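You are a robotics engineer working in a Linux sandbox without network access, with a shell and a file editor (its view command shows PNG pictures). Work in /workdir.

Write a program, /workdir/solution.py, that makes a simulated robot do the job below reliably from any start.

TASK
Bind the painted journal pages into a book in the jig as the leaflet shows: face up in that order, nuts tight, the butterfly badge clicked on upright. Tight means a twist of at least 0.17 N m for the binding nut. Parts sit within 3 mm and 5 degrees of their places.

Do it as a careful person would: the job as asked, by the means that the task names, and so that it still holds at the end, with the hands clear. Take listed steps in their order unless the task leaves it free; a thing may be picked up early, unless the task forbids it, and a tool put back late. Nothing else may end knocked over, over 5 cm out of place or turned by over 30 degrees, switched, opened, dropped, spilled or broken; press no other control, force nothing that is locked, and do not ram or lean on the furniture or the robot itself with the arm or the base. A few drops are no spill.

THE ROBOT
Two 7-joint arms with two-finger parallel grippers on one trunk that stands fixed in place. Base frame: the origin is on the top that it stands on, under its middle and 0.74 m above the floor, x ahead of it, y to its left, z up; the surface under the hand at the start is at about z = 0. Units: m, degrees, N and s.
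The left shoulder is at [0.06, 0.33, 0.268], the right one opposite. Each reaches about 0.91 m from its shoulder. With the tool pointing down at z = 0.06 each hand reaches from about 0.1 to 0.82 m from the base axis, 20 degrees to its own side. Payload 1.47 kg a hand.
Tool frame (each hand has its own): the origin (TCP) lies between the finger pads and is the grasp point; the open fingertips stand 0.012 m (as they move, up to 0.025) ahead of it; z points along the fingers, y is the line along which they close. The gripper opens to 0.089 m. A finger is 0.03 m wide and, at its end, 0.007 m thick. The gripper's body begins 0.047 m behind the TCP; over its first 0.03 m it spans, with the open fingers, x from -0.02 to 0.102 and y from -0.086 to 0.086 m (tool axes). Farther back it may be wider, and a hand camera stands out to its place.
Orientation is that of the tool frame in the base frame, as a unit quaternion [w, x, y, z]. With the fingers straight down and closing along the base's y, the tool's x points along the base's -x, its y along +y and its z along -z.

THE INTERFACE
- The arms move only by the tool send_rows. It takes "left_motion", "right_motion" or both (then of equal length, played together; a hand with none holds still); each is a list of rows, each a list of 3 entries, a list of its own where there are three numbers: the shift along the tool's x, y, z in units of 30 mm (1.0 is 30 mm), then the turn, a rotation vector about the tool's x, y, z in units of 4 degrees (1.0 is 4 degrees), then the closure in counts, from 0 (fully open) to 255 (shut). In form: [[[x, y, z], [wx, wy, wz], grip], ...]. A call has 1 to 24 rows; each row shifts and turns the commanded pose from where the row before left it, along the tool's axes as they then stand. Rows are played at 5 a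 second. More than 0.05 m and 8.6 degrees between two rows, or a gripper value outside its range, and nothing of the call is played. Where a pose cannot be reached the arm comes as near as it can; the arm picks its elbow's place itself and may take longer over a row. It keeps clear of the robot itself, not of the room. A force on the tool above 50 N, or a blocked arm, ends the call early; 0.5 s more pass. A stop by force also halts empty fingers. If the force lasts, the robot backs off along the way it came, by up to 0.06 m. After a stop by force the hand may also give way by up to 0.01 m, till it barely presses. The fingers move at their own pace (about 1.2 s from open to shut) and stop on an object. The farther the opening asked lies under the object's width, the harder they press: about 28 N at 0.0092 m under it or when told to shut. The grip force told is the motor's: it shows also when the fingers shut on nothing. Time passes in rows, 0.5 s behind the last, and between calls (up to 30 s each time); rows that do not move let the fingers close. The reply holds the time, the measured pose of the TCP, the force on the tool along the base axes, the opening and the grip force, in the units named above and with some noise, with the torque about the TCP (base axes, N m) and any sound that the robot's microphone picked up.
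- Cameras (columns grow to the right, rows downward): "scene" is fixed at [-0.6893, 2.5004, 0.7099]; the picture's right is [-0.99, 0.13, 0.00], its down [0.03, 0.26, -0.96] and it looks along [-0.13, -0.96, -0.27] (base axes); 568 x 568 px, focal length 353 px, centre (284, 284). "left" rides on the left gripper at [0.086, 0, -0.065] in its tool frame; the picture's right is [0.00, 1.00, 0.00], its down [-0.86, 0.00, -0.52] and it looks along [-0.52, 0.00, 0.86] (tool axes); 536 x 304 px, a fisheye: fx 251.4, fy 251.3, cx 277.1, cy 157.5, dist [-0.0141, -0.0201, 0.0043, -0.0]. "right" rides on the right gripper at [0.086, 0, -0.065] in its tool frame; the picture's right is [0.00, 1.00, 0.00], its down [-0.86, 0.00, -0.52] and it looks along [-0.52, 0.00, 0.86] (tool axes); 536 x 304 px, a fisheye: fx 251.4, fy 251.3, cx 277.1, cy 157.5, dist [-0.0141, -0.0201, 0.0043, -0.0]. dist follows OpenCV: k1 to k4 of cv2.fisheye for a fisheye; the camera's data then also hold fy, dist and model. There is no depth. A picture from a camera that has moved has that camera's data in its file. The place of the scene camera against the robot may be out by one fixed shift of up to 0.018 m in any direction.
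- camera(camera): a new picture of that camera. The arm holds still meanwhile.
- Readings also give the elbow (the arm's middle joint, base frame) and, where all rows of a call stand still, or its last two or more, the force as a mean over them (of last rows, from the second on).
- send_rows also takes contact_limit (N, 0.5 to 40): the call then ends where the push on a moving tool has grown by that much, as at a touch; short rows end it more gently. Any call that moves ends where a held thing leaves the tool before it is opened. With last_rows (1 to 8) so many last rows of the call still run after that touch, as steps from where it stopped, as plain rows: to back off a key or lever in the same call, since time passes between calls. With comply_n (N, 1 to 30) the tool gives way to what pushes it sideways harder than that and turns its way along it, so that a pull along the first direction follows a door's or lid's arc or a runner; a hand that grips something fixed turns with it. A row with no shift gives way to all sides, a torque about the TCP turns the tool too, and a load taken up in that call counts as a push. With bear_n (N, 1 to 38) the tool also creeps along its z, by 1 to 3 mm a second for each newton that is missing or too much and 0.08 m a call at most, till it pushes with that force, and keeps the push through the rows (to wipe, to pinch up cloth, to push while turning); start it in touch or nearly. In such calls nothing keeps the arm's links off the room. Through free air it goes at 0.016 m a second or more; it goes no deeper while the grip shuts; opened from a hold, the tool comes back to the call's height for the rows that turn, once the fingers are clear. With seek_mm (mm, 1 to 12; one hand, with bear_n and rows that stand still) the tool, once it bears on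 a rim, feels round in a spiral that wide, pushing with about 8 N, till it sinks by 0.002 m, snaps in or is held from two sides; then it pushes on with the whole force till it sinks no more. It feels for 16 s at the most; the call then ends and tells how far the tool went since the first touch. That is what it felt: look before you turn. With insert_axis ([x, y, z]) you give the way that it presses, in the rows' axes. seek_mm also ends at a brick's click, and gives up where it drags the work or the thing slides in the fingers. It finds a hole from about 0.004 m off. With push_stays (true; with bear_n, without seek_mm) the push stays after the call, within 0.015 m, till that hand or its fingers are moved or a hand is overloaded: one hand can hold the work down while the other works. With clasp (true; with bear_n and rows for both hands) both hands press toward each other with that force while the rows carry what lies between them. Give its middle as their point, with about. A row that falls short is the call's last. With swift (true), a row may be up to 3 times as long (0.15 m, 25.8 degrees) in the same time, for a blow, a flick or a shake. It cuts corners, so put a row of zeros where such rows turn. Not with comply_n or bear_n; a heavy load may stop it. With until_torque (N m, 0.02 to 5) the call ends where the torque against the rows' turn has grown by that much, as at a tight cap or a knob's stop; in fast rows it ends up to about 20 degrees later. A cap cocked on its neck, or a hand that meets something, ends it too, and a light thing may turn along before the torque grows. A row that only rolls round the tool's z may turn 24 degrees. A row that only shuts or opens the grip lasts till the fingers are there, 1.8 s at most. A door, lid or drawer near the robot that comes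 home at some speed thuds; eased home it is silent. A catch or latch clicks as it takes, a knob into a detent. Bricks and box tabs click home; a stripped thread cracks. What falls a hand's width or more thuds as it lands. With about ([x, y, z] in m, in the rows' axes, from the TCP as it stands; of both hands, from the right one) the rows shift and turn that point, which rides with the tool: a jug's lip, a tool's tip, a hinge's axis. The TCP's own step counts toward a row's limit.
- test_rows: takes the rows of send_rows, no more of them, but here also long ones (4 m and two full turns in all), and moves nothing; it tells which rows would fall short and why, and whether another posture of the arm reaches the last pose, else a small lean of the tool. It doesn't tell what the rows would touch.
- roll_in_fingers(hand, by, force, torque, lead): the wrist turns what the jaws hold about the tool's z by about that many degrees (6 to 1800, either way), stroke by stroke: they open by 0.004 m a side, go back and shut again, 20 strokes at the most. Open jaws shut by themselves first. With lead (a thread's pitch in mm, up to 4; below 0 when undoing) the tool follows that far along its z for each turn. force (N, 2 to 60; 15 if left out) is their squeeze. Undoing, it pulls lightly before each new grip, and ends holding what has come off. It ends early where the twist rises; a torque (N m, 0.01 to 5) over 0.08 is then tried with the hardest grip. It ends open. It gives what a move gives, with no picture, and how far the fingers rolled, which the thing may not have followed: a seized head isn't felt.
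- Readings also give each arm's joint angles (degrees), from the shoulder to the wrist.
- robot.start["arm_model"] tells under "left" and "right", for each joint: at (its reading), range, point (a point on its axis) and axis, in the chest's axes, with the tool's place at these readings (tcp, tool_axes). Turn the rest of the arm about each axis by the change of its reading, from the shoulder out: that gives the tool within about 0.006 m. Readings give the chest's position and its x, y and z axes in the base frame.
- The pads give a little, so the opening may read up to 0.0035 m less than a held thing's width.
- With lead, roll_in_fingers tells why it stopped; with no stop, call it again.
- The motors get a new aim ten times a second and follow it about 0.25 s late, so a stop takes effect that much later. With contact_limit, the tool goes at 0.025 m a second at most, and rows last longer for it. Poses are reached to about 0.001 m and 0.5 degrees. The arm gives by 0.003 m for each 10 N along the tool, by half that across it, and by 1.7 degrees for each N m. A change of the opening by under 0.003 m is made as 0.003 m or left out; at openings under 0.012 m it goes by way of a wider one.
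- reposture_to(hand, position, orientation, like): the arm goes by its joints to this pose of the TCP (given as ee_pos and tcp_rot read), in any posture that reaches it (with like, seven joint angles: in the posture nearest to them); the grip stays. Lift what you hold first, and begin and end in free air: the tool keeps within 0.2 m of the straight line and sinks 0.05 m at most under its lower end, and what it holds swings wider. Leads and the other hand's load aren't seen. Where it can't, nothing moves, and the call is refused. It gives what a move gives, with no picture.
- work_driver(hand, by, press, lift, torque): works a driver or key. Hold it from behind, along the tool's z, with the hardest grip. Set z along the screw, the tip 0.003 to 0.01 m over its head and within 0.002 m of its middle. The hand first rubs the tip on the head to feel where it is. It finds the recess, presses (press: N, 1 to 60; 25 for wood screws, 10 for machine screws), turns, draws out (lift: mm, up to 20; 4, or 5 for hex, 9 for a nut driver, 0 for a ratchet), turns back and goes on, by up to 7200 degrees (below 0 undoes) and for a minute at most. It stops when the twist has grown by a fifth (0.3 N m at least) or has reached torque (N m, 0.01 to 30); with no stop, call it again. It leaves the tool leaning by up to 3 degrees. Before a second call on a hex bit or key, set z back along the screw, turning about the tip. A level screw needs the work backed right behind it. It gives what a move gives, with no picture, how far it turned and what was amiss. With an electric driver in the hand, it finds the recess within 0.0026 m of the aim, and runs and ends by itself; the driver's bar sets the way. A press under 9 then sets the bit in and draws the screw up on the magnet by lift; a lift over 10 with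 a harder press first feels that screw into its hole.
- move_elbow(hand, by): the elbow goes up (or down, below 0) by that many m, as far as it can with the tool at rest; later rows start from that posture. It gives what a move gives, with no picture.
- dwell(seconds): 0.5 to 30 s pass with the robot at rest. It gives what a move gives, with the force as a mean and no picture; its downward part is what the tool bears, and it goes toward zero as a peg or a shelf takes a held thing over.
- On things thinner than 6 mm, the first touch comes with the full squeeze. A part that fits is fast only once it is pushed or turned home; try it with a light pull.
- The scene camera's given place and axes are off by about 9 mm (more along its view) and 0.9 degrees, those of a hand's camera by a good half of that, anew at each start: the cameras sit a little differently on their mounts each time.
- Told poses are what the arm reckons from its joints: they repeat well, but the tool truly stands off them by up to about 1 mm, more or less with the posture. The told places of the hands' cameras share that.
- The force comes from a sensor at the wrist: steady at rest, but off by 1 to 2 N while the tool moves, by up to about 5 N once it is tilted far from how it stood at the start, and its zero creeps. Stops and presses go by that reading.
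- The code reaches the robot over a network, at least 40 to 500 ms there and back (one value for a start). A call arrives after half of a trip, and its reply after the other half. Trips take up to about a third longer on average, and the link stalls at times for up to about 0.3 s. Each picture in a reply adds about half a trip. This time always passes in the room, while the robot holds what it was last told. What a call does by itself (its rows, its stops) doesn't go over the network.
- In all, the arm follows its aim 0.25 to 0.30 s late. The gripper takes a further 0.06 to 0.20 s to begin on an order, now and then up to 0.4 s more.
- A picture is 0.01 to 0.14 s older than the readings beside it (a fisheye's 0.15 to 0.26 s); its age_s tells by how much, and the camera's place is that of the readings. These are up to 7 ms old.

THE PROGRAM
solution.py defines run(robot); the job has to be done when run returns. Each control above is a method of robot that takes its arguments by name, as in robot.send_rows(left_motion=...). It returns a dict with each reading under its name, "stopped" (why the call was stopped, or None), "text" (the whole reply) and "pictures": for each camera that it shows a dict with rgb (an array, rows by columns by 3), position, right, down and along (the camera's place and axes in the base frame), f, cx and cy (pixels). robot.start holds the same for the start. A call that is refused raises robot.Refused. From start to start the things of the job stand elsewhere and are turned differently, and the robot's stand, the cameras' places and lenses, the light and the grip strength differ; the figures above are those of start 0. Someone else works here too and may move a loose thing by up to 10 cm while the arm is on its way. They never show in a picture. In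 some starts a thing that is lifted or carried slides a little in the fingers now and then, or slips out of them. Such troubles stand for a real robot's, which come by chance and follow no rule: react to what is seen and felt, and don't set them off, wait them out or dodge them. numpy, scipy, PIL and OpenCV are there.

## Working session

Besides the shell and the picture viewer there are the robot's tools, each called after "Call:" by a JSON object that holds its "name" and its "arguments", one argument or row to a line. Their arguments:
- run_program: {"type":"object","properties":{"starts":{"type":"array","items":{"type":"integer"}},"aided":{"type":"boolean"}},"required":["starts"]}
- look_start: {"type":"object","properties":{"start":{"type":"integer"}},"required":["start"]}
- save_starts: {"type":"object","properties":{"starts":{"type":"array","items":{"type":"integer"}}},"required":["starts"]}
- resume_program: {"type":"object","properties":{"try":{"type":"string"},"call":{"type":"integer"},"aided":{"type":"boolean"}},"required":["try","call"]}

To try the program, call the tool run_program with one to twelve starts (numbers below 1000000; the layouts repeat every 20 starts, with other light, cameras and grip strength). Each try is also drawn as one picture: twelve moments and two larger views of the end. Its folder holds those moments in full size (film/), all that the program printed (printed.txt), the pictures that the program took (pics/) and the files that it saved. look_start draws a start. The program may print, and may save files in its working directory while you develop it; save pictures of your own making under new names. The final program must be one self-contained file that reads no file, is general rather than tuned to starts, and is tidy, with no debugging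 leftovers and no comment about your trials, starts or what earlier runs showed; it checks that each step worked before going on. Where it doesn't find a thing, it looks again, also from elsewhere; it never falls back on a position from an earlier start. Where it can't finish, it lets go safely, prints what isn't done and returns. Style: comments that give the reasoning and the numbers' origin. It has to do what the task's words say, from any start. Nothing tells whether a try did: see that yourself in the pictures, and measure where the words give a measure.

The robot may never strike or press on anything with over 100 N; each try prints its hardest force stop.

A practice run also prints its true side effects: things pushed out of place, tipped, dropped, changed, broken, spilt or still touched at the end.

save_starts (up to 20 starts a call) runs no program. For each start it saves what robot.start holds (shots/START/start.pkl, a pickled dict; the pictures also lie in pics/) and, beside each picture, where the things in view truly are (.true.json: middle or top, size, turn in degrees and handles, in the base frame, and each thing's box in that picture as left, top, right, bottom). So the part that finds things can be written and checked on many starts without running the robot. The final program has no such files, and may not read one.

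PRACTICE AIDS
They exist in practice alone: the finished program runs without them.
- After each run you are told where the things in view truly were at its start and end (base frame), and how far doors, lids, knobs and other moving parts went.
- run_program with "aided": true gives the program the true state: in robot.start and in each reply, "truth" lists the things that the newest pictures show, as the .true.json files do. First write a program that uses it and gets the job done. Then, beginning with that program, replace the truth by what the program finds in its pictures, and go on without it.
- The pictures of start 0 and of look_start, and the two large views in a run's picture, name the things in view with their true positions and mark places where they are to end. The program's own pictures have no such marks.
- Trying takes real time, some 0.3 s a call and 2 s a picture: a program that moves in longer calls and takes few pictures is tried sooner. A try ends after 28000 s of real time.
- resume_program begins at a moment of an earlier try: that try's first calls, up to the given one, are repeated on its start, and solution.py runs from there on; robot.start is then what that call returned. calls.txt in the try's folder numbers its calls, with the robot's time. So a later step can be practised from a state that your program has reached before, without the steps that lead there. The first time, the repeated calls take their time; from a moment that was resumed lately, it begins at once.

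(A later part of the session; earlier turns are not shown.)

```bash
cd /workdir; wc -l src/*.py; cat build.sh; cat src/e_bench.py
```

```text
   287 src/a_geom.py
   292 src/b_arm.py
   249 src/c_view.py
   321 src/d_parts.py
   313 src/e_bench.py
   700 src/f_job.py
  2162 total
cd /workdir; if [ "$1" = dev ]; then cat src/*.py dev_tail.py $2 > solution.py; else cat src/*.py > solution.py; fi; python3 -m py_compile solution.py && wc -l solution.py


# ---------------------------------------------------------------------------------------------
# What stands on the table
# ---------------------------------------------------------------------------------------------
@dataclass(eq=False)
class Part:
    name: str
    frame: Frame
    score: float = 0.0

    def middle(self):
        return self.solid().centre

    def tilt(self):
        return np.degrees(np.arccos(min(abs(self.frame.R[2, 2]), 1)))

    def solid(self):
        if self.name in SHEETS:
            (half, height), radius = SHEETS[self.name], 0.0
            half = (half, half)
        else:
            width, height = SMALL_PARTS[self.name]
            half, radius = (STRIP_HALF, 0.0) if self.name == STRIP else ((0, 0), width / 2)
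        return Solid(self.frame.point([0, 0, -height / 2]), (*half, height / 2), self.frame.R, radius)


class Bench:
    """Where the things were last seen, and the room that they take up."""

    def __init__(self):
        self.jig = None      # its middle, turned with the board
        self.rests = []      # the blocks under the sheets and the strip
        self.homes = {}      # each part's frame as it lay at first
        self.loose = []      # parts that lie about
        self.bound = []      # parts that are in the book

    def board(self):
        return upright(self.jig.point(-JIG_ON_BOARD), BOARD_HALF, 0, BOARD_TOP, self.jig.R)

    def grounds(self):
        """What a part may lie on."""
        table = upright((0.3, 0), (1, 1), -0.1, 0)
        jig = upright(self.jig.p, (JIG_HALF, JIG_HALF), 0, FENCE_TOP, self.jig.R)
        return [table, self.board(), jig, *self.rests, *[part.solid() for part in self.bound if part.name != NUT]]

    def surroundings(self):
        """The leaflet leans back by 27 degrees just behind the board; pictures and a rag lie off its ends.

        The wall stands 0.41 m behind the jig's middle, with a pinboard on it. A cabinet that is
        higher than the table stands at its front right corner.
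        """
        lean = self.jig.R @ turn(Y, 27)
        foot = at_height(self.jig.point([0.205, 0]), 0)
        return [Solid(foot + lean @ [0.1, 0, 0.15], (0.1, 0.25, 0.16), lean),
                upright(self.jig.point([0.41, 0]), (0.2, 0.7), 0, 0.02, self.jig.R),
                upright(self.jig.point([0.485, 0]), (0.1, 1), 0, 1, self.jig.R),
                upright(self.jig.point([0.15, 0.64]), (0.25, 0.2), 0, 0.045, self.jig.R),
                upright(self.jig.point([-0.66, -0.77]), (0.3, 0.3), 0, 0.16, self.jig.R)]

    def solids(self, without=None):
        if self.jig is None:   # nothing is found yet: the parts are all low, leaflet and wall stand at the back
            return [upright((0.3, 0), (1, 1), -0.1, 0), upright((0.3, 0), (0.18, 0.6), 0, POST_TOP),
                    Solid(np.array([0.6, 0, 0.09]), (0.1, 0.4, 0.16), turn(Y, 27)), upright((0.72, 0), (0.1, 1), 0, 1)]
        posts = [upright(self.jig.point([x, HOLE_ACROSS]), (0, 0), 0, POST_TOP, radius=0.004)
                 for x in (-HOLE_ALONG, HOLE_ALONG)]
        parts = [part.solid() for part in self.loose + self.bound if part is not without]
        return [*self.grounds(), *self.surroundings(), *posts, *parts]

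    def ground_under(self, p):
        return max(solid.centre[2] + solid.half[2] for solid in self.grounds()
                   if solid.distance(at_height(p, solid.centre[2])) <= 0)

    def resting(self, name, middle, R):
        """The frame of a small part with axes R, let down to the ground under its middle."""
        z = self.ground_under(middle) + extent(name, R[2])
        return Frame(at_height(middle, z) + SMALL_PARTS[name][1] / 2 * R[:, 2], R)

    def book_top(self):
        return max(part.frame.p[2] for part in self.bound if part.name in SHEETS)

    def note_rests(self, part):
        """The blocks are hidden under the part that they carry, so their place is taken from it."""
        frame = part.frame
        self.homes[part.name] = frame
        if part.name in SHEETS:
            self.rests.append(upright(frame.p, (REST_HALF, REST_HALF), 0, REST_TOP, frame.R))
        elif part.name == STRIP:
            self.rests += [upright(frame.point([x, 0]), (0.005, 0.016), 0, STRIP_REST_TOP, frame.R) for x in (-0.043, 0.043)]

    def free_rests(self, part):
        """Where a sheet would lie on its own rest, or on one whose sheet is in the book already."""
        names = [part.name] + [other.name for other in self.bound if other.name in self.homes]
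        return [level(self.homes[name].p, REST_TOP + SHEETS[part.name][1], self.homes[name].yaw) for name in names if name in self.homes]

    def free_homes(self, part):
        """Other places to lay a sheet. Nearer to the robot than x = 0.215, its edge may brush an arm's column."""
        places = [Frame(np.maximum(rest.p, [0.215, -1, 0]), rest.R) for rest in self.free_rests(part)]
        return [Part(part.name, place) for place in places
                if np.linalg.norm(place.p - part.frame.p) > 0.015 or abs(wrap(place.yaw - part.frame.yaw)) > 10]

    def slide_to_rest(self, part):
        """For a fallen sheet that still covers some of a rest: the spot to press it down on that, and the stroke
        that draws it toward the middle. None if it is there already or there is no such spot.
        """
        inner = REST_HALF - 0.006   # the tips are to stay over the block, and 8 mm within the sheet
        grid = np.array(list(product(np.linspace(-inner, inner, 13), repeat=2)))
        slides = []
        for rest in self.free_rests(part):
            way = -rest.local(part.frame.p)[:2]
            for spot in grid[np.abs(part.frame.local(rest.point(grid))[:, :2]).max(1) < SHEETS[part.name][0] - 0.008]:
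                stroke = np.clip(spot + way, -inner, inner) - spot
                slides.append((np.linalg.norm(way - stroke) + 0.1 * np.linalg.norm(spot + stroke / 2), rest.point(spot), rest.R[:, :2] @ stroke))
        best = min(slides, key=lambda slide: slide[0], default=None)
        return best[1:] if best and np.linalg.norm(best[2]) > 0.012 else None

    def explains(self, view, p):
        """Whether what the view shows at p is a painted sheet or one of the things around the board."""
        camera = view.camera().p
        for part in self.loose:
            if part.name in SHEETS:
                near, far = part.frame.local(camera), part.frame.local(p)
                crossing = near + (far - near) * near[2] / (near[2] - far[2])
                if np.abs(crossing[:2]).max() < SHEETS[part.name][0] + 0.003:
                    return True
        return any(solid.distance(at_height(p, 0.01)) < 0 for solid in self.surroundings())

    def in_line_with_posts(self, view, p):
        """The posts are of brass as well, and so are the nuts that are on them already."""
        camera = view.camera().p
        way = (p - camera) / np.linalg.norm(p - camera)
        posts = [at_height(self.jig.point([x, HOLE_ACROSS]), POST_TOP - 0.005) for x in (-HOLE_ALONG, HOLE_ALONG)]
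        return np.linalg.norm(np.cross(posts - camera, way), axis=1).min() < NUT_RADIUS

    def on_board_edge(self, p, ground):
        """There a part may lie at the board's height or at the table's."""
        return ground <= BOARD_TOP and abs(self.board().distance(at_height(p, BOARD_TOP / 2)) - 0.004) < 0.008

    def detect(self, view, name, centre, reach, anyhow=False):
        """Parts of that name that the view shows within reach of centre, the likeliest first.

        With anyhow, guesses at parts that do not lie flat are among them.
        """
        reach, found = np.broadcast_to(reach, 2), []
        if name in SHEETS:
            found = [item for item in find_sheets(view, name, level(centre, REST_TOP + SHEETS[name][1], self.jig.yaw), reach)
                     if self.ground_under(item[1].p) > 0]
            if anyhow and not found:
                found = find_sheets_anyhow(view, name, centre, reach)
        elif name == STRIP:
            for ground in (STRIP_REST_TOP, BOARD_TOP, self.book_top()):
                found += [item for item in find_strips(view, level(centre, ground + STRIP_THICK), reach)
                          if (ground < REST_TOP) == (self.ground_under(item[1].p) < REST_TOP)]
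            if anyhow and all(score < 0.7 for score, _ in found):   # a piece of the strip scores up to that
                found = guess_by_colour(view, name, level(centre, REST_TOP), reach) or found
        else:
            height = SMALL_PARTS[name][1]
            for ground in (0, BOARD_TOP, REST_TOP, self.book_top()):
                seen = (find_nuts if name == NUT else find_badges)(view, level(centre, ground + height), reach)
                if anyhow and name == NUT:
                    seen += guess_by_colour(view, name, level(centre, ground + height / 2), reach)
                found += [(score, frame) for score, frame in seen
                          if -0.007 < self.ground_under(frame.p) - ground < 0.007 or self.on_board_edge(frame.p, ground)]
        if name not in SHEETS:
            found = [item for item in found if not self.explains(view, item[1].p)]
        if name == NUT:
            found = [item for item in found if not self.in_line_with_posts(view, item[1].p)]
        return [Part(name, frame, score) for score, frame in strongest(found, 0.02)]

    def note(self, parts):
        """Add parts that are not known yet, whether as loose or as bound."""
        for part in sorted(parts, key=lambda part: -part.score):
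            same = [other for other in self.loose + self.bound if other.name == part.name]
            apart = 0.02 if part.name == NUT else np.inf
            if all(np.linalg.norm((other.frame.p - part.frame.p)[:2]) > apart for other in same):
                self.loose.append(part)

    def missing(self):
        names = [part.name for part in self.loose + self.bound]
        return [name for name in (*SHEETS, *SMALL_PARTS) if names.count(name) < (2 if name == NUT else 1)]

    def in_the_way(self, part):
        """Whether a nut or the badge lies before the fore edge, where the knuckle dips as a sheet is let go."""
        room = upright(self.jig.point([0, -0.13]), (0.035, 0.03), 0, REST_TOP, self.jig.R)
        return part.name in (NUT, BADGE) and room.distance(part.middle()) < SMALL_PARTS[part.name][0] / 2

    def walls_round(self, part):
        """The things that stand higher than the ground under a small part."""
        ground = part.middle()[2] - extent(part.name, part.frame.R[2])
        return [solid for solid in self.solids(without=part) if solid.centre[2] + solid.half[2] > ground + 0.003]

    def way_out(self, part):
        """The level direction across the strip in which it has more room."""
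        across = turn(Z, part.frame.yaw) @ Y
        line = part.middle() + np.outer(np.linspace(-0.06, 0.06, 13), part.frame.R[:, 0])
        return max((across, -across), key=lambda way: sum(clearance(line + far * way, 0, self.walls_round(part)) for far in (0.015, 0.03)))

    def free_place(self, near):
        """A spot of the bare board with room for the strip or a hand, well off both the robot and the leaflet."""
        grid = self.jig.point(np.array(list(product(np.arange(-0.02, 0.13, 0.01), np.arange(-0.27, 0.28, 0.01)))))
        room = clearance(grid[:, None] * [1, 1, 0] + 0.018 * Z, 0, self.solids()[2:])
        return grid[np.argmax(np.minimum(room, 0.07) - 0.04 * np.linalg.norm(grid - near, axis=1))]


# ---------------------------------------------------------------------------------------------
# Ways to take the parts
# ---------------------------------------------------------------------------------------------
class SheetWay(NamedTuple):
    """The poses by which the hand takes a sheet up, and the grip that comes of it."""
    above: Pose
    before: Pose
    under: Pose
    arc: list
    lifted: Pose
    grip: Frame
    sheet: Frame   # where it lies

    def poses(self):
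        return [self.above, self.before, *self.before.toward(self.under, 3), *self.arc]

    def corners(self):
        return [self.above, self.under, self.arc[-1], self.lifted]


# A sheet must not be squeezed edge to edge, and its rest is too low for a level hand. So one finger
# goes under an edge from above and tips the sheet up on its rest, until the jaws can shut on its
# faces. Each entry holds: dip of the hand going in, dip when shutting, tip of the sheet (degrees),
# the opening, and how far the finger goes under the edge. Steeper ones need less room behind the
# edge. A fallen sheet may call for still steeper ones, or for shallow ones that give a poorer hold.
SCOOPS = [(35, 22, 16, 0.025, 0.016), (41, 23, 16, 0.026, 0.015), (47, 25, 17, 0.028, 0.014), (51, 28, 18, 0.028, 0.013)]
TIGHT_SCOOPS = [(55, 42, 34, 0.028, 0.013), (37, 26, 20, 0.022, 0.010), (58, 42, 34, 0.026, 0.009), (38, 30, 24, 0.020, 0.006)]
ROOM = 0.0015    # that the hand is to keep from other things: about the error of arm and cameras together
CARRY_DIP = 10   # a sheet is carried spine down by this much, which keeps the knuckle off the board


def sheet_way(part, quarter, scoop, along, yaw, side):
    """quarter: turns from the fore edge to the edge that is taken; along: where on that edge;
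    yaw: turn of the hand in the sheet's plane; side: of its camera."""
    (half, thick), round_to_edge = SHEETS[part.name], turn(Z, 90 * quarter)
    sheet, (opening, depth) = Frame(part.frame.p, part.frame.R @ round_to_edge), scoop[3:]
    # The angles count from the sheet's own plane, and a fallen sheet may be tipped either way already.
    raised = -np.degrees(np.arcsin(sheet.R[2, 1]))
    steep, dip, tip = np.array(scoop[:3]) - min(raised, scoop[2] - 2)
    opening = max(opening, (depth * np.sin(np.radians(steep)) + 0.0075) / max(np.cos(np.radians(steep)), 0.3))   # clears its top
    axes, ahead = turn(Z, yaw) @ np.array([-side * X, side * Z, Y]).T, tip_reach(opening) - depth

    def finger_under(edge, dip):
        R = sheet.R @ turn(X, -dip)
        return Pose(edge + R @ [0, -ahead, opening / 2], R @ axes, opening)

    edge = sheet.point([along, -half, -thick])
    lever = 2 * half if raised > 3 else half + REST_HALF   # it tips on its own far edge, or on that of its rest
    under = finger_under(edge - 0.002 * Z, steep)
    before = under.shifted(-0.035 * under.R[:, 2])
    # The sheet creeps 3 mm away as it tips, so the finger goes after it.
    arc = [finger_under(edge + sheet.R @ (lever * (Y - turn(X, -tip * s) @ Y) + 0.003 * s * Y), steep + (dip - steep) * s)
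           for s in (1 / 3, 2 / 3, 1)]
    grip = Frame(np.array([-along, ahead + half, thick / 2]) @ axes, axes.T @ round_to_edge.T)
    return SheetWay(before.shifted(0.05 * Z), before, under, arc, arc[-1].shifted(0.06 * Z).opened(0), grip, part.frame)


def clear_ways(part, quarter, scoops, solids):
    """The ways to take a sheet by an edge that keep the hand off the solids: (cost, way, scoop, hold), cheapest first."""
    found = []
    holds = product((0, -0.018, 0.018, -0.032, 0.032, -0.047, 0.047), (0, -15, 15, -30, 30), (1, -1))
    for (rank, scoop), hold in product(enumerate(scoops), holds):
        way = sheet_way(part, quarter, scoop, *hold)
        gap = hand_clearance(way.poses(), solids).min()
        if gap > ROOM and way.under.opening < 0.05:
            found.append((0.12 * rank + 5 * abs(hold[0]) + abs(hold[1]) / 60 - 60 * min(gap, 0.004), way, scoop, hold))
    return sorted(found, key=lambda item: item[0])


def sheet_over(place, grip, z):
    """The tool pose that holds a sheet over a place, dipped for carrying, with its holes at height z."""
    R = place.R @ turn(X, -CARRY_DIP)
    return grip.tool_for(Frame(at_height(place.point([0, HOLE_ACROSS]), z) - R @ [0, HOLE_ACROSS, 0], R))


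def letting_go(tool, sheet, half, floor):
    """Open a little, so that the spine drops; dip the lower finger toward the floor; draw it out."""
    opened = tool.opened(0.012)
    across = sheet.local(tool.p)[0]
    dipped = opened.turned(turn(sheet.R[:, 0], -14), sheet.point([across, -half, -0.007]))
    tips = dipped.p[2] + finger_points(dipped.opening)[:, :8] @ dipped.R[2]
    dipped = dipped.shifted(-min(0.008, tips.min() - floor - 0.003) * Z)
    return opened, dipped, dipped.shifted(-0.025 * turn(Z, sheet.yaw) @ Y)


def grip_width(name):
    """The least and most that the opening reads on a part. The pads give a little; a sheet that lies askew
    between them reads up to 1.6 mm more, and two sheets 2.5 mm more."""
    if name in SHEETS:
        return SHEETS[name][1] - 0.0015, SHEETS[name][1] + 0.002
    return SMALL_PARTS[name][0] - 0.0035, SMALL_PARTS[name][0] + 0.002


def grasp_from_above(part, yaw, lean=0, aside=0.0, higher=0.0):
    """The open hand round a small part, or None if the pads would not cover its middle.

    lean tips the hand about its closing line; aside and higher take it off the part's middle.
    """
    (width, height), axes = SMALL_PARTS[part.name], turn(Z, yaw)
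    # The tips' lower corner ends a little above the underside of a part that lies flat.
    rise = min(0.002, height / 4) - height / 2 + 0.015 * abs(np.sin(np.radians(lean))) + higher
    if part.name == STRIP:   # the hand goes with its slope, and down to its lower long edge
        length = part.frame.R[:, 0]
        axes = axes @ turn(Y, -np.degrees(np.arctan(length[2] / (length @ axes[:, 0]))))
        rise -= abs(part.frame.R[2, 1]) * width / 2
    R, offset = axes @ turn(Y, lean) @ DOWN, axes @ [aside, 0, rise]
    if part.name != STRIP and (abs(offset @ R[:, 0]) > 0.013 or offset @ R[:, 2] < 0.0003):
        return None
    return Pose(part.middle() + offset - tip_reach(width) * R[:, 2], R, width + 0.016)
```

```bash
cd /workdir; cat src/f_job.py
```

```text
# ---------------------------------------------------------------------------------------------
# The job
# ---------------------------------------------------------------------------------------------
TRIES = 8
CARRY_HEIGHT = 0.10    # of the TCP with a small part: its underside then passes 12 mm over the posts
# A sheet or the strip may catch where the posts' thread ends. Drawn against the posts and back, to
# and fro, its holes pass over their middle and it drops.
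JIGGLE = 0.0025 * np.array([Y, -Y, Y, 0 * Y, X, -X, X, 0 * X])
TIGHT = 0.24           # N m; the task asks for 0.17, and the pads slip on a nut at about 0.35


class Binder:
    def __init__(self, robot):
        self.bench, self.readings = Bench(), dict(robot.start, clicked=False)
        self.left, self.right = (Arm(robot, hand, self.readings, self.bench.solids) for hand in ("left", "right"))
        self.left.other, self.right.other = self.right, self.left
        self.book = {}        # for each arm, where its own camera and joints put the book
        self.lookout = None   # the left hand's pose over the spine, its posture, and the book seen from there
        self.held = None      # the arm that holds a part, the part, and the grip
        self.way_back = None  # by which a held sheet goes back on a rest
        self.bound_for_book = False   # whether it is held so that it can go on the posts
        self.surveys = 0
        self.failures = 0     # of the present step

    # Finding things
    def take_survey(self):
        """Pictures of the whole board and of the table by the robot; each time from other stations."""
        shift, swing = [((0, 0), 0), ((-0.04, 0.06), 25), ((0.02, -0.06), -25)][self.surveys % 3]
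        self.surveys += 1
        views = {}
        for arm, side in ((self.left, 1), (self.right, -1)):
            arm.other.park()
            views[arm] = []
            for x, y, yaw in ((0.34, 0.13, 0), (0.34, 0.36, 0), (0.19, 0.12, 180), (0.24, 0.45, 180)):
                place = np.array([x + shift[0], side * (y + shift[1]), 0.24])
                poses = [Pose(place, turn(Z, yaw + swing + off) @ turn(Y, 8) @ DOWN) for off in (0, -20, 20, -40, 40)]
                if arm.begin([[pose] for pose in poses], [0, 0.3, 0.3, 0.6, 0.6]) is not None:
                    views[arm].append(arm.picture())
        return views

    def note_survey(self, views, names, anyhow=False, anew=True):
        """Sheets come first, as their paintings could be taken for the small parts."""
        self.bench.loose = [part for part in self.bench.loose if not (anew and part.name in names)]
        for name in sorted(names, key=lambda name: name not in SHEETS):
            self.bench.note([part for view in views[self.left] + views[self.right]
                             for part in self.bench.detect(view, name, view.camera().p, (0.22, 0.3), anyhow)])

    def calibrate_over(self, arm, near, survey):
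        """Roll the wrist over the jig to calibrate the camera, and find the posts with it."""
        arm.other.park()
        arm.lens.reset()
        centre = at_height(near.p, 0.15)
        if arm.begin([[Pose(centre, turn(Z, first + 90 * k) @ DOWN) for k in range(4)] for first in range(0, 360, 30)]) is None:
            raise Trouble(f"the {arm.hand} hand cannot be rolled over the jig")
        views = [arm.picture()]
        for _ in range(3):
            arm.play(arm.aim.toward(arm.aim.turned(turn(Z, 90), centre), 4))
            views.append(arm.picture())
        cover = calibrate(views, near, survey)
        if cover is None or fit_posts(views, cover) is None:
            raise Trouble(f"the {arm.hand} camera does not make out the back cover and its posts")
        self.book[arm] = cover

    def find_everything(self):
        views = self.take_survey()
        all_views = views[self.left] + views[self.right]
        near = find_back_cover(all_views)
        if near is None:
            raise Trouble("the jig with the back cover is not to be seen")
        for arm in (self.right, self.left):
            self.calibrate_over(arm, near, views[arm])
        book = self.book[self.left]
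        # The board's long edges tell its turn better than the small cover does.
        board = fit(all_views, rectangle(BOARD_HALF, BOARD_TOP), level(book.point(-JIG_ON_BOARD), BOARD_TOP, book.yaw),
                    flat_spread(0.002, 1), reaches=(5, 4, 4))[0]
        self.bench.jig = level(book.p, REST_TOP, board.yaw)
        self.bench.bound = [Part("back cover", level(book.p, REST_TOP + SHEETS["back cover"][1], book.yaw))]
        self.bench.rests = []
        self.note_survey(views, [*list(SHEETS)[1:], *SMALL_PARTS])
        for _ in range(2):   # a part that has been overlooked might be run into
            if self.bench.missing():
                self.note_survey(self.take_survey(), self.bench.missing(), anew=False)
        for part in self.bench.loose:
            self.bench.note_rests(part)
        self.choose_lookout()

    def choose_lookout(self):
        """Put the left camera over the spine line, where it sees both posts and a sheet above them."""
        book = self.book[self.left]
        camera = at_height(book.point([0, HOLE_ACROSS]), 0.175)
        turns = [book.R @ turn(Z, yaw) @ turn(X, -lean) @ turn(Z, 90) @ DOWN for yaw in (0, -15, 15) for lean in (22, 12)]
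        poses = [Pose(camera - R @ CAMERA_ON_TOOL, R, FULL_OPENING) for R in turns]
        index = self.left.begin([[pose] for pose in poses], 0.1 * np.arange(len(poses)))
        if index is None:
            raise Trouble("the left camera cannot be brought over the posts")
        # The posts stand in the back cover, whose long edges give their place better than they do.
        cover, share, _ = fit([self.left.picture()], outline_of("back cover"), book, flat_spread(0.003, 1))
        if share < 0.5:
            raise Trouble("the left camera does not make out the back cover")
        self.lookout = poses[index], self.left.posture, cover

    def go_to_lookout(self):
        """Always in the same posture, so that the arm's own errors are the same as well."""
        pose, posture, _ = self.lookout
        if np.linalg.norm(self.left.aim.p - pose.p) > 1e-4 and not self.left.travel([pose], posture):
            raise Trouble("the left camera cannot be brought over the posts")
        self.left.set_opening(FULL_OPENING)

    def arms_for(self, part):
        """The arms, the better one for a part first. The left one has to watch the sheets go on."""
        return [self.left, self.right] if part.frame.p[1] > 0.2 and part.name not in SHEETS else [self.right, self.left]

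    def look_at(self, part, toward=None):
        for arm in self.arms_for(part):
            arm.other.park()
            view = arm.look_at(part.frame.p, 0.2 if part.name in SHEETS else 0.16, toward)
            if view:
                return view
        raise Trouble(f"no camera can be brought over the {part.name}")

    def look_aslant(self, part):
        """A second view that tells heights: from where the jig hides nothing, and across the strip."""
        away = (part.frame.p - self.bench.jig.p) * [1, 1, 0]
        return self.look_at(part, self.bench.way_out(part) if part.name == STRIP else away / (np.linalg.norm(away) + 1e-9))

    def examine(self, part):
        """Look at a part from right above and note just how it lies; returns whether it is there.

        It is sought far enough around to be found after a move of 10 cm.
        """
        bench = self.bench
        for _ in range(3):
            aimed, view = part.frame.p, self.look_at(part)
            seen = bench.detect(view, part.name, aimed, 0.12, anyhow=True)
            if not seen:
                return False
            # Of two nuts, the nearer one is meant.
            best = max(seen, key=lambda other: other.score - 15 * (part.name == NUT) * np.linalg.norm((other.frame.p - aimed)[:2]))
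            part.frame = best.frame
            if np.linalg.norm((part.frame.p - aimed)[:2]) < 0.03:
                break
        if part.name in (NUT, BADGE):
            part.frame = bench.resting(part.name, part.frame.p, np.eye(3))
        part.frame, share, _ = fit([view], outline_of(part.name), part.frame, flat_spread(0.003, 2))
        if part.name == BADGE:
            part.frame = butterfly_heading(view, part.frame)
        elif part.name == NUT:
            if share < 0.7:   # its outline is not round: it may lean on an edge or stand on its rim
                frame = silhouette_pose([view, self.look_aslant(part)], NUT, level(part.middle(), part.middle()[2]))
                if frame is None and best.score <= GUESS:
                    return False
                if frame is not None and Part(NUT, frame).tilt() > 12:
                    part.frame = bench.resting(NUT, Part(NUT, frame).middle(), frame.R)
        elif share < 0.6 or np.linalg.norm(part.frame.p - bench.homes.get(part.name, part.frame).p) > 0.005:
            views = [view, self.look_aslant(part)]   # it is off its rest, and may be tilted
            if part.name == STRIP:
                frame = strip_pose(views, best.frame, (0, BOARD_TOP, STRIP_REST_TOP, bench.book_top()))
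            else:
                guesses = strongest([(best.score, best.frame), *find_sheets_anyhow(view, part.name, aimed, np.full(2, 0.12))], 0.025)
                frame = sheet_pose(views, part.name, [frame for _, frame in guesses[:4]])
            if frame is None:
                return False
            part.frame = frame
        # Nuts that were seen from afar may be misplaced, and one may have been moved to where the fingers are to go.
        bench.loose = [other for other in bench.loose if other is part or other.name != NUT
                       or np.linalg.norm((other.frame.p - part.frame.p)[:2]) > 0.06]
        bench.note(bench.detect(view, NUT, aimed, 0.12, anyhow=part.name == NUT))
        return True

    def locate(self, name):
        """A loose part of that name, just examined. If none is where it was, the whole table is searched anew."""
        bench = self.bench
        for search in (False, True):
            if search:
                self.note_survey(self.take_survey(), [name], anyhow=True)
            for part in sorted((part for part in bench.loose if part.name == name), key=lambda part: -part.score):
                if self.examine(part):
                    return part
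                bench.loose.remove(part)
        raise Trouble(f"no {name} is to be seen")

    def check_still_there(self, arm, part):
        """A last look from just above the part: someone may have moved it while the arm was on its way."""
        view = arm.picture()
        if part.name in SHEETS:
            frame, share, _ = fit([view], outline_of(part.name), part.frame, flat_spread(0.003, 1), reaches=(5, 3, 2))
            there = share > 0.2 and np.linalg.norm(frame.p - part.frame.p) < 0.008
        elif part.name == STRIP:
            there = is_brown(view, part.frame)
        else:   # a pixel is about half a millimetre here
            there = any(np.linalg.norm(view.project(other.middle()) - view.project(part.middle())) < 12
                        for other in self.bench.detect(view, part.name, part.frame.p, 0.02, anyhow=True))
        if not there:
            raise Trouble(f"the {part.name} no longer shows where it was")

    def variety(self, count):
        """Costs that make each new attempt at a step prefer other ways than the last one did."""
        return np.random.default_rng(self.failures).uniform(0, 0.15 * min(self.failures, 3), count)

    def check_hold(self):
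        arm, part, _ = self.held
        if not arm.holds(*grip_width(part.name)):
            raise Trouble(f"the {arm.hand} hand does not hold the {part.name}")

    # Sheets
    def ways_to_book(self, part, solids):
        """(cost, way to take it, way back, whole path) for a sheet held well and by its fore edge."""
        ways = []
        for cost, way, _, _ in clear_ways(part, 0, SCOOPS, solids):
            low = sheet_over(self.book[self.right], way.grip, 0.048)
            release = letting_go(low, way.grip.carried_by(low), SHEETS[part.name][0], self.bench.book_top())
            if hand_clearance([low, *release], solids).min() > ROOM:
                ways.append((cost, way, way, [*way.corners(), *self.waypoints(part, way.grip), low, release[-1]]))
        return ways[:80]

    def ways_to_rest(self, part, solids):
        """The same for laying a sheet on a rest from which it can go to the book; for that, any edge will do."""
        homes = [home for home in self.bench.free_homes(part) if self.ways_to_book(home, solids)]
        ways = []
        for quarter in range(4):
            for (cost, way, scoop, hold), home in product(clear_ways(part, quarter, SCOOPS + TIGHT_SCOOPS, solids)[:30], homes):
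                back = sheet_way(home, quarter, (*SCOOPS[2][:3], *scoop[3:]), *hold)
                if hand_clearance(back.poses(), solids).min() > ROOM:
                    path = [*way.corners(), *back.corners()[::-1], station(back.above)]
                    ways.append((cost + np.linalg.norm(back.under.p - way.under.p), way, back, path))
        return ways

    def waypoints(self, part, grip):
        """Poses that bring a sheet, above all parts, to where it waits for the left camera.

        No finger gets under a sheet that has slipped out and lies flat on the bare board. So the way
        leads over the strip's end or the white page and on beside the jig, where an edge would stay up.
        """
        book = self.book[self.right]
        side = np.clip(book.local(part.frame.p)[1], -0.2, 0.2)
        return [sheet_over(book, grip, 0.11).shifted(book.R @ [x, y, 0]) for x, y in ((0.07, side), (0.05, -0.05))]

    def take_sheet(self, arm, part, to_book):
        """Lift a sheet by its faces; returns whether the arm has a way to."""
        arm.other.park()
        ways = (self.ways_to_book if to_book else self.ways_to_rest)(part, self.bench.solids(without=part))
        index = arm.begin([item[3] for item in ways], [item[0] for item in ways] + self.variety(len(ways)))
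        if index is None:
            return False
        _, way, self.way_back, _ = ways[index]
        self.check_still_there(arm, part)
        arm.move(way.above, way.before)
        if not arm.feel(way.under, step=0.005) and np.linalg.norm(arm.aim.p - way.under.p) > 0.003:
            arm.move(way.before)
            raise Trouble(f"the finger met something on its way under the {part.name}")
        arm.play(way.arc)   # in three quick rows: tipped slowly, the sheet hops forward on its rest
        arm.set_opening(0)
        if not arm.holds(*grip_width(part.name)):
            self.withdraw(arm, way)
            raise Trouble(f"the jaws did not shut on the {part.name} alone")
        self.held, self.bound_for_book = (arm, part, way.grip), to_book
        arm.move(way.lifted, step=0.02)
        return True

    def withdraw(self, arm, way):
        arm.set_opening(way.under.opening)
< truncated lines 264-420 >
...   if hand_clearance(poses, solids).min() > 0.0008:
                    gap = min(hand_clearance(poses, walls).min(), 0.008)
                    grasps.append((abs(lean) / 60 + 15 * abs(aside) + 70 * max(higher, 0) - 50 * gap, grasp))
            if not grasps:
                continue
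            cost, grasp = min(grasps, key=lambda item: item[0])
            ends = [part.frame.in_hand(grasp).tool_for(place) for place in places]
            gaps = hand_clearance([end.opened(grasp.opening) for end in ends], solids)
            # Little turning is best, and a nut that is let go aslant may skid.
            costs = [0.05 * np.linalg.norm(rotation_vector(grasp.R.T @ end.R)) + Part(part.name, place).tilt() / 200
                     for end, place in zip(ends, places)]
            for i in [i for i in np.argsort(costs) if gaps[i] > 0.0008][:3]:
                ways.append((cost + costs[i], [grasp.shifted(0.036 * Z), grasp, grasp.raised_to(CARRY_HEIGHT).opened(0),
                                               ends[i].raised_to(CARRY_HEIGHT), ends[i]]))
        return ways

    def carry(self, arm, part, places, awkward=False):
        """Take a small part from above and bring it over one of the places; returns that, or None with no way."""
        arm.other.park()
        ways = self.small_ways(part, places, awkward)
        index = arm.begin([path for _, path in ways], [cost for cost, _ in ways] + self.variety(len(ways)), awkward)
        if index is None:
            return None
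        above, grasp, _, over, end = ways[index][1]
        self.check_still_there(arm, part)
        arm.move(above, grasp.shifted(0.015 * Z))
        if not arm.feel(grasp) and np.linalg.norm(arm.aim.p - grasp.p) > 0.003:
            raise Trouble(f"the fingers met something on their way down to the {part.name}")
        arm.set_opening(0)
        self.held = arm, part, part.frame.in_hand(arm.aim)
        if not arm.holds(*grip_width(part.name)):
            self.let_go()
            raise Trouble(f"the jaws did not shut on the {part.name} as it was seen")
        arm.lift_to(CARRY_HEIGHT, step=0.015)
        arm.move(over, step=0.025)
        self.check_hold()
        return part.frame.in_hand(grasp).carried_by(end)

    def see_held_part(self):
        """Correct the grip by what the hand's own camera shows: a part may slide or turn between the pads."""
        arm, part, grip = self.held
        view, tool, outline = arm.picture(), arm.measured(), outline_of(part.name)
        self.check_hold()
        centred = Frame(grip.p * [1, 0, 1], grip.R)   # the jaws centre it along their closing line
        starts = [Frame(centred.p + [dx, 0, dz], centred.R).carried_by(tool) for dx, dz in product((0, -0.003, 0.003), repeat=2)]
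        spread = np.array([0.003, 0.003, 0.002, 0.03, 0.03, 0.02])
        frame, share, _ = best_fit([view], outline, starts, spread, (5, 3, 2))
        if share < 0.3:
            raise Trouble(f"the {arm.hand} camera does not make out the {part.name} in the hand")
        self.held = arm, part, frame.in_hand(tool)
        return view

    def let_go(self):
        """Open round the held small part, which stands on something, and rise from it."""
        arm, part, grip = self.held
        part.frame, self.held = grip.carried_by(arm.aim), None
        arm.set_opening(SMALL_PARTS[part.name][0] + 0.012)
        arm.rise(0.04)

    def set_down(self, place):
        arm, _, grip = self.held
        low = grip.tool_for(place)
        arm.move(low.raised_to(max(arm.aim.p[2], CARRY_HEIGHT)), low.shifted(0.012 * Z))
        arm.feel(low.shifted(-0.003 * Z), step=0.002)
        self.let_go()

    def bring_into_the_open(self, part):
        """Lay a part that no plumb hand can take to the book flat on the open board.

        A nut that is let go at up to 40 degrees falls flat; only beyond 65 would it stay on its rim.
        """
        spot, on_edge = self.bench.free_place(part.frame.p), part.name == STRIP and abs(part.frame.R[2, 1]) > 0.7
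        if part.name == STRIP:   # the hand cannot take out a slant across its width
            turns = [turn(X, np.degrees(np.arcsin(part.frame.R[2, 1])))]
        else:
            turns = [turn(Y, tilt) for tilt in ((0, 20, 40, 140, 160, 180) if part.tilt() > 1 else (0,))]
        places = [self.bench.resting(part.name, spot, turn(Z, yaw) @ R) for yaw in range(0, 360, 90) for R in turns]
        for arm in [] if on_edge else self.arms_for(part):
            place = self.carry(arm, part, places, awkward=True)
            if place:
                return self.set_down(place)
        if part.name != STRIP:
            raise Trouble(f"neither hand can take the {part.name} where it lies")
        self.drag_strip(part)

    def drag_strip(self, part):
        """Draw the strip away from what it lies against; if it stands on edge, that topples it."""
        way, yaws = self.bench.way_out(part), part.frame.yaw + np.array([0, 180])
        top = part.middle() + extent(STRIP, part.frame.R[2]) * Z
        # The tips are 13 mm thick, so they still bear on it if they are set off by half of that.
        spots = [top + aside * way for aside in (0, 0.003, 0.006)]
        gaps = hand_clearance([Pose(spot + tip_reach(0) * Z, turn(Z, yaws[0]) @ DOWN) for spot in spots], self.bench.walls_round(part))
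        self.press(spots[np.argmax(np.minimum(gaps, 0.002))], strokes=[0.03 * way], yaws=yaws, arms=self.arms_for(part))
        part.frame = level(part.frame.p + 0.03 * way, part.frame.p[2], part.frame.yaw)

    def fetch(self, name, local, top, yaws):
        """Bring a small part over its place in the book; returns the arm and that place."""
        part = self.locate(name)
        for moves in range(4):
            # Where the direct way keeps failing, it may be too tight.
            if part.tilt() < 1 and (moves or self.failures % 3 != 2):
                for arm in self.arms_for(part):
                    place = self.carry(arm, part, [self.in_book(arm, local, top, yaw) for yaw in yaws])
                    if place:
                        return arm, place
            self.bring_into_the_open(part)
            if not self.examine(part):
                break
        raise Trouble(f"the {name} cannot be taken to the book")

    def in_book(self, arm, local, top, yaw=0):
        book = self.book[arm]
        return level(book.point(local), top, book.yaw + yaw)

    def seen_in_book(self, name, local, top):
        """The part of that name if a look from above shows it at that place in the book; else None."""
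        self.left.park()
        place, reach = self.in_book(self.right, local, top), np.full(2, 0.008)
        view = self.right.look_at(place.p, 0.17 if name == STRIP else 0.14)
        if view is None:
            raise Trouble("the right camera cannot be brought over the book")
        # A post fills a nut's hole now, so it is told by its rim alone.
        if name == STRIP:
            found = find_strips(view, place, reach, (-3, 0, 3), 0.001)
        else:
            found = find_discs(view, place, NUT_RADIUS, reach, 0.6) if name == NUT else find_badges(view, place, reach)
        if not found:
            return None
        frame = fit([view], outline_of(name), max(found, key=lambda item: item[0])[1], flat_spread(0.002, 1))[0]
        if np.linalg.norm(frame.p - place.p) > 0.005:   # a part that sits a little high seems shifted
            return None
        self.bench.loose = [part for part in self.bench.loose
                            if part.name != name or np.linalg.norm((part.frame.p - place.p)[:2]) > 0.02]
        return butterfly_heading(view, frame) if name == BADGE else frame

    def put_in_book(self, name, local, top, put):
        """Have a small part lie at its place, by calling put unless a former attempt has left it there."""
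        frame = self.seen_in_book(name, local, top) if self.failures else None
        if frame is None:
            put(local, top)
            frame = self.seen_in_book(name, local, top)
        if frame is None:
            raise Trouble(f"the {name} does not sit at its place in the book")
        return frame

    def put_strip(self, local, top):
        arm, place = self.fetch(STRIP, local, top, (0, 180))
        hover = POST_TOP + STRIP_THICK + 0.004
        # From beside the posts one picture shows both them and the strip, so the camera's errors cancel.
        arm.move(self.held[2].tool_for(level(place.p - 0.03 * self.book[arm].R[:, 1], hover, place.yaw)))
        posts = fit_posts([self.see_held_part()], self.book[arm]) or self.book[arm]
        yaw = posts.yaw + 180 * round((place.yaw - posts.yaw) / 180)
        arm.settle(self.held[2].tool_for(level(posts.point(local), hover, yaw)))
        self.check_hold()
        low = arm.aim.shifted((top + 0.001 - hover) * Z)
        if not arm.feel(low, step=0.0015) and arm.aim.p[2] > low.p[2] + 0.003:
            arm.bear(5, seek_mm=3)
        if arm.measured().p[2] > low.p[2] + 0.004:
            raise Trouble("the spine strip did not go onto the posts")
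        self.let_go()

    def bind_strip(self):
        top = self.bench.book_top() + STRIP_THICK
        self.put_in_book(STRIP, [0, HOLE_ACROSS], top, self.put_strip)
        place = self.in_book(self.right, [0, HOLE_ACROSS], top)
        if all(self.press(place.p, strokes=strokes) > top + 0.002 for strokes in ((), JIGGLE)):
            raise Trouble(f"the {STRIP} does not lie flat")
        self.bench.bound.append(Part(STRIP, place))

    def put_round(self, name, yaws, local, top):
        """Set a nut on its post or the badge on its stud, which it sinks onto by 3 or 4 mm."""
        arm, place = self.fetch(name, local, top, yaws)
        arm.move(self.held[2].tool_for(place).shifted(0.012 * Z))
        self.see_held_part()
        arm.settle(arm.aim.shifted(place.p + 0.007 * Z - self.held[2].carried_by(arm.aim).p))
        self.check_hold()
        arm.bear(6, seek_mm=4)
        self.check_hold()
        self.let_go()

    def grasp_in_book(self, part, swings):
        """Put the right hand's open fingers round a part in the book, with room to turn it by those angles."""
        arm = self.right
        grasps = [grasp_from_above(part, yaw) for yaw in range(0, 360, 45)]
        paths = [[grasp.shifted(0.04 * Z), grasp, *[grasp.turned(turn(Z, swing), grasp.p) for swing in swings]] for grasp in grasps]
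        index = arm.begin(paths)
        if index is None:
            raise Trouble(f"the right hand cannot be brought over the {part.name}")
        arm.move(paths[index][0], grasps[index].shifted(0.015 * Z))
        if not arm.feel(grasps[index]):
            raise Trouble(f"the fingers met something on their way down to the {part.name}")

    def bind_nut(self, post):
        arm, home = self.right, self.bench.book_top() + STRIP_THICK + NUT_HEIGHT
        nut = self.put_in_book(NUT, post, home + THREAD_TRAVEL, partial(self.put_round, NUT, range(0, 360, 90)))
        # A former attempt may have run the nut part of the way down.
        top = self.press(nut.p) if self.failures else nut.p[2]
        self.grasp_in_book(Part(NUT, self.in_book(arm, post, top)), (75, -75))
        for _ in range(5):   # a call makes nearly three turns
            reply = arm.call("roll_in_fingers", hand=arm.hand, by=1800, force=15, torque=TIGHT, lead=1000 * THREAD_PITCH)
            arm.aim = arm.measured()
            if reply["stopped"]:
                break
        arm.rise(0.04)
        if "rose to the torque" not in (reply["stopped"] or ""):
            raise Trouble(f"the nut did not get tight: {reply['stopped']}")
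        if self.press(self.in_book(arm, post, home).p) > home + 0.002:
            raise Trouble("the nut is not down on the strip")
        self.bench.bound.append(Part(NUT, self.in_book(arm, post, home)))

    def bind_badge(self):
        arm, home = self.right, self.bench.book_top() + BADGE_HEIGHT
        badge = self.put_in_book(BADGE, STUD, home, partial(self.put_round, BADGE, (0,)))
        askew = wrap(self.book[arm].yaw - badge.yaw)
        if abs(askew) > 1.5:
            self.grasp_in_book(Part(BADGE, badge), (askew,))
            arm.set_opening(0)
            self.held = arm, Part(BADGE, badge), badge.in_hand(arm.aim)
            arm.move(arm.aim.turned(turn(Z, askew), arm.aim.p))
            self.let_go()
        # Pushed by the jaws, the badge would slide between them before it clicks at about 18 N.
        self.press(badge.p, force=25)
        if not self.readings["clicked"]:
            raise Trouble("the badge did not click")
        badge = self.seen_in_book(BADGE, STUD, home)
        if badge is None or abs(wrap(self.book[arm].yaw - badge.yaw)) > 4:
            raise Trouble("the badge does not sit upright on its stud")

    # Running the steps
    def make_safe(self):
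        """After a mishap: bring the hands up into free air, and put down what cannot go on to the book."""
        for arm in (self.left, self.right):
            arm.lift_to(CARRY_HEIGHT, step=0.015)
        if not self.held:
            return
        arm, part, grip = self.held
        arm.call("dwell", seconds=1.5)   # empty fingers are shut by then
        now = grip.carried_by(arm.measured())
        if arm.read("grip_width") < 0.001:
            self.held, part.frame = None, level(now.p, part.frame.p[2], now.yaw)   # it is to be sought below the hand
        elif part.name not in SHEETS:
            self.set_down(self.bench.resting(part.name, self.bench.free_place(now.p), now.R))
        elif not (self.bound_for_book and arm.holds(*grip_width(part.name))) or self.failures % 3 == 0:
            arm.other.park()
            self.return_sheet()   # where threading keeps failing, a new grip may help

    def attempt(self, step):
        for self.failures in range(TRIES):
            try:
                if self.failures:
                    self.make_safe()
                step()
                return True
            except Trouble as trouble:
                print(f"  {trouble}")
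        return False

    def steps(self):
        yield "find the jig and the parts", self.find_everything
        for name in list(SHEETS)[1:]:
            yield f"lay the {name} on the posts", partial(self.bind_sheet, name)
        yield "lay the spine strip on the posts", self.bind_strip
        yield "tighten the far nut", partial(self.bind_nut, [HOLE_ALONG, HOLE_ACROSS])
        yield "tighten the near nut", partial(self.bind_nut, [-HOLE_ALONG, HOLE_ACROSS])
        yield "click the badge on", self.bind_badge


def run(robot):
    binder = Binder(robot)
    steps = list(binder.steps())
    while steps and binder.attempt(steps[0][1]):
        print(f"done: {steps.pop(0)[0]}")
    if steps:
        print("NOT done: " + "; ".join(text for text, _ in steps))
    try:
        binder.bound_for_book = False
        binder.make_safe()
        binder.right.park()
        binder.left.park()
    except Trouble as trouble:
        print(trouble)
```

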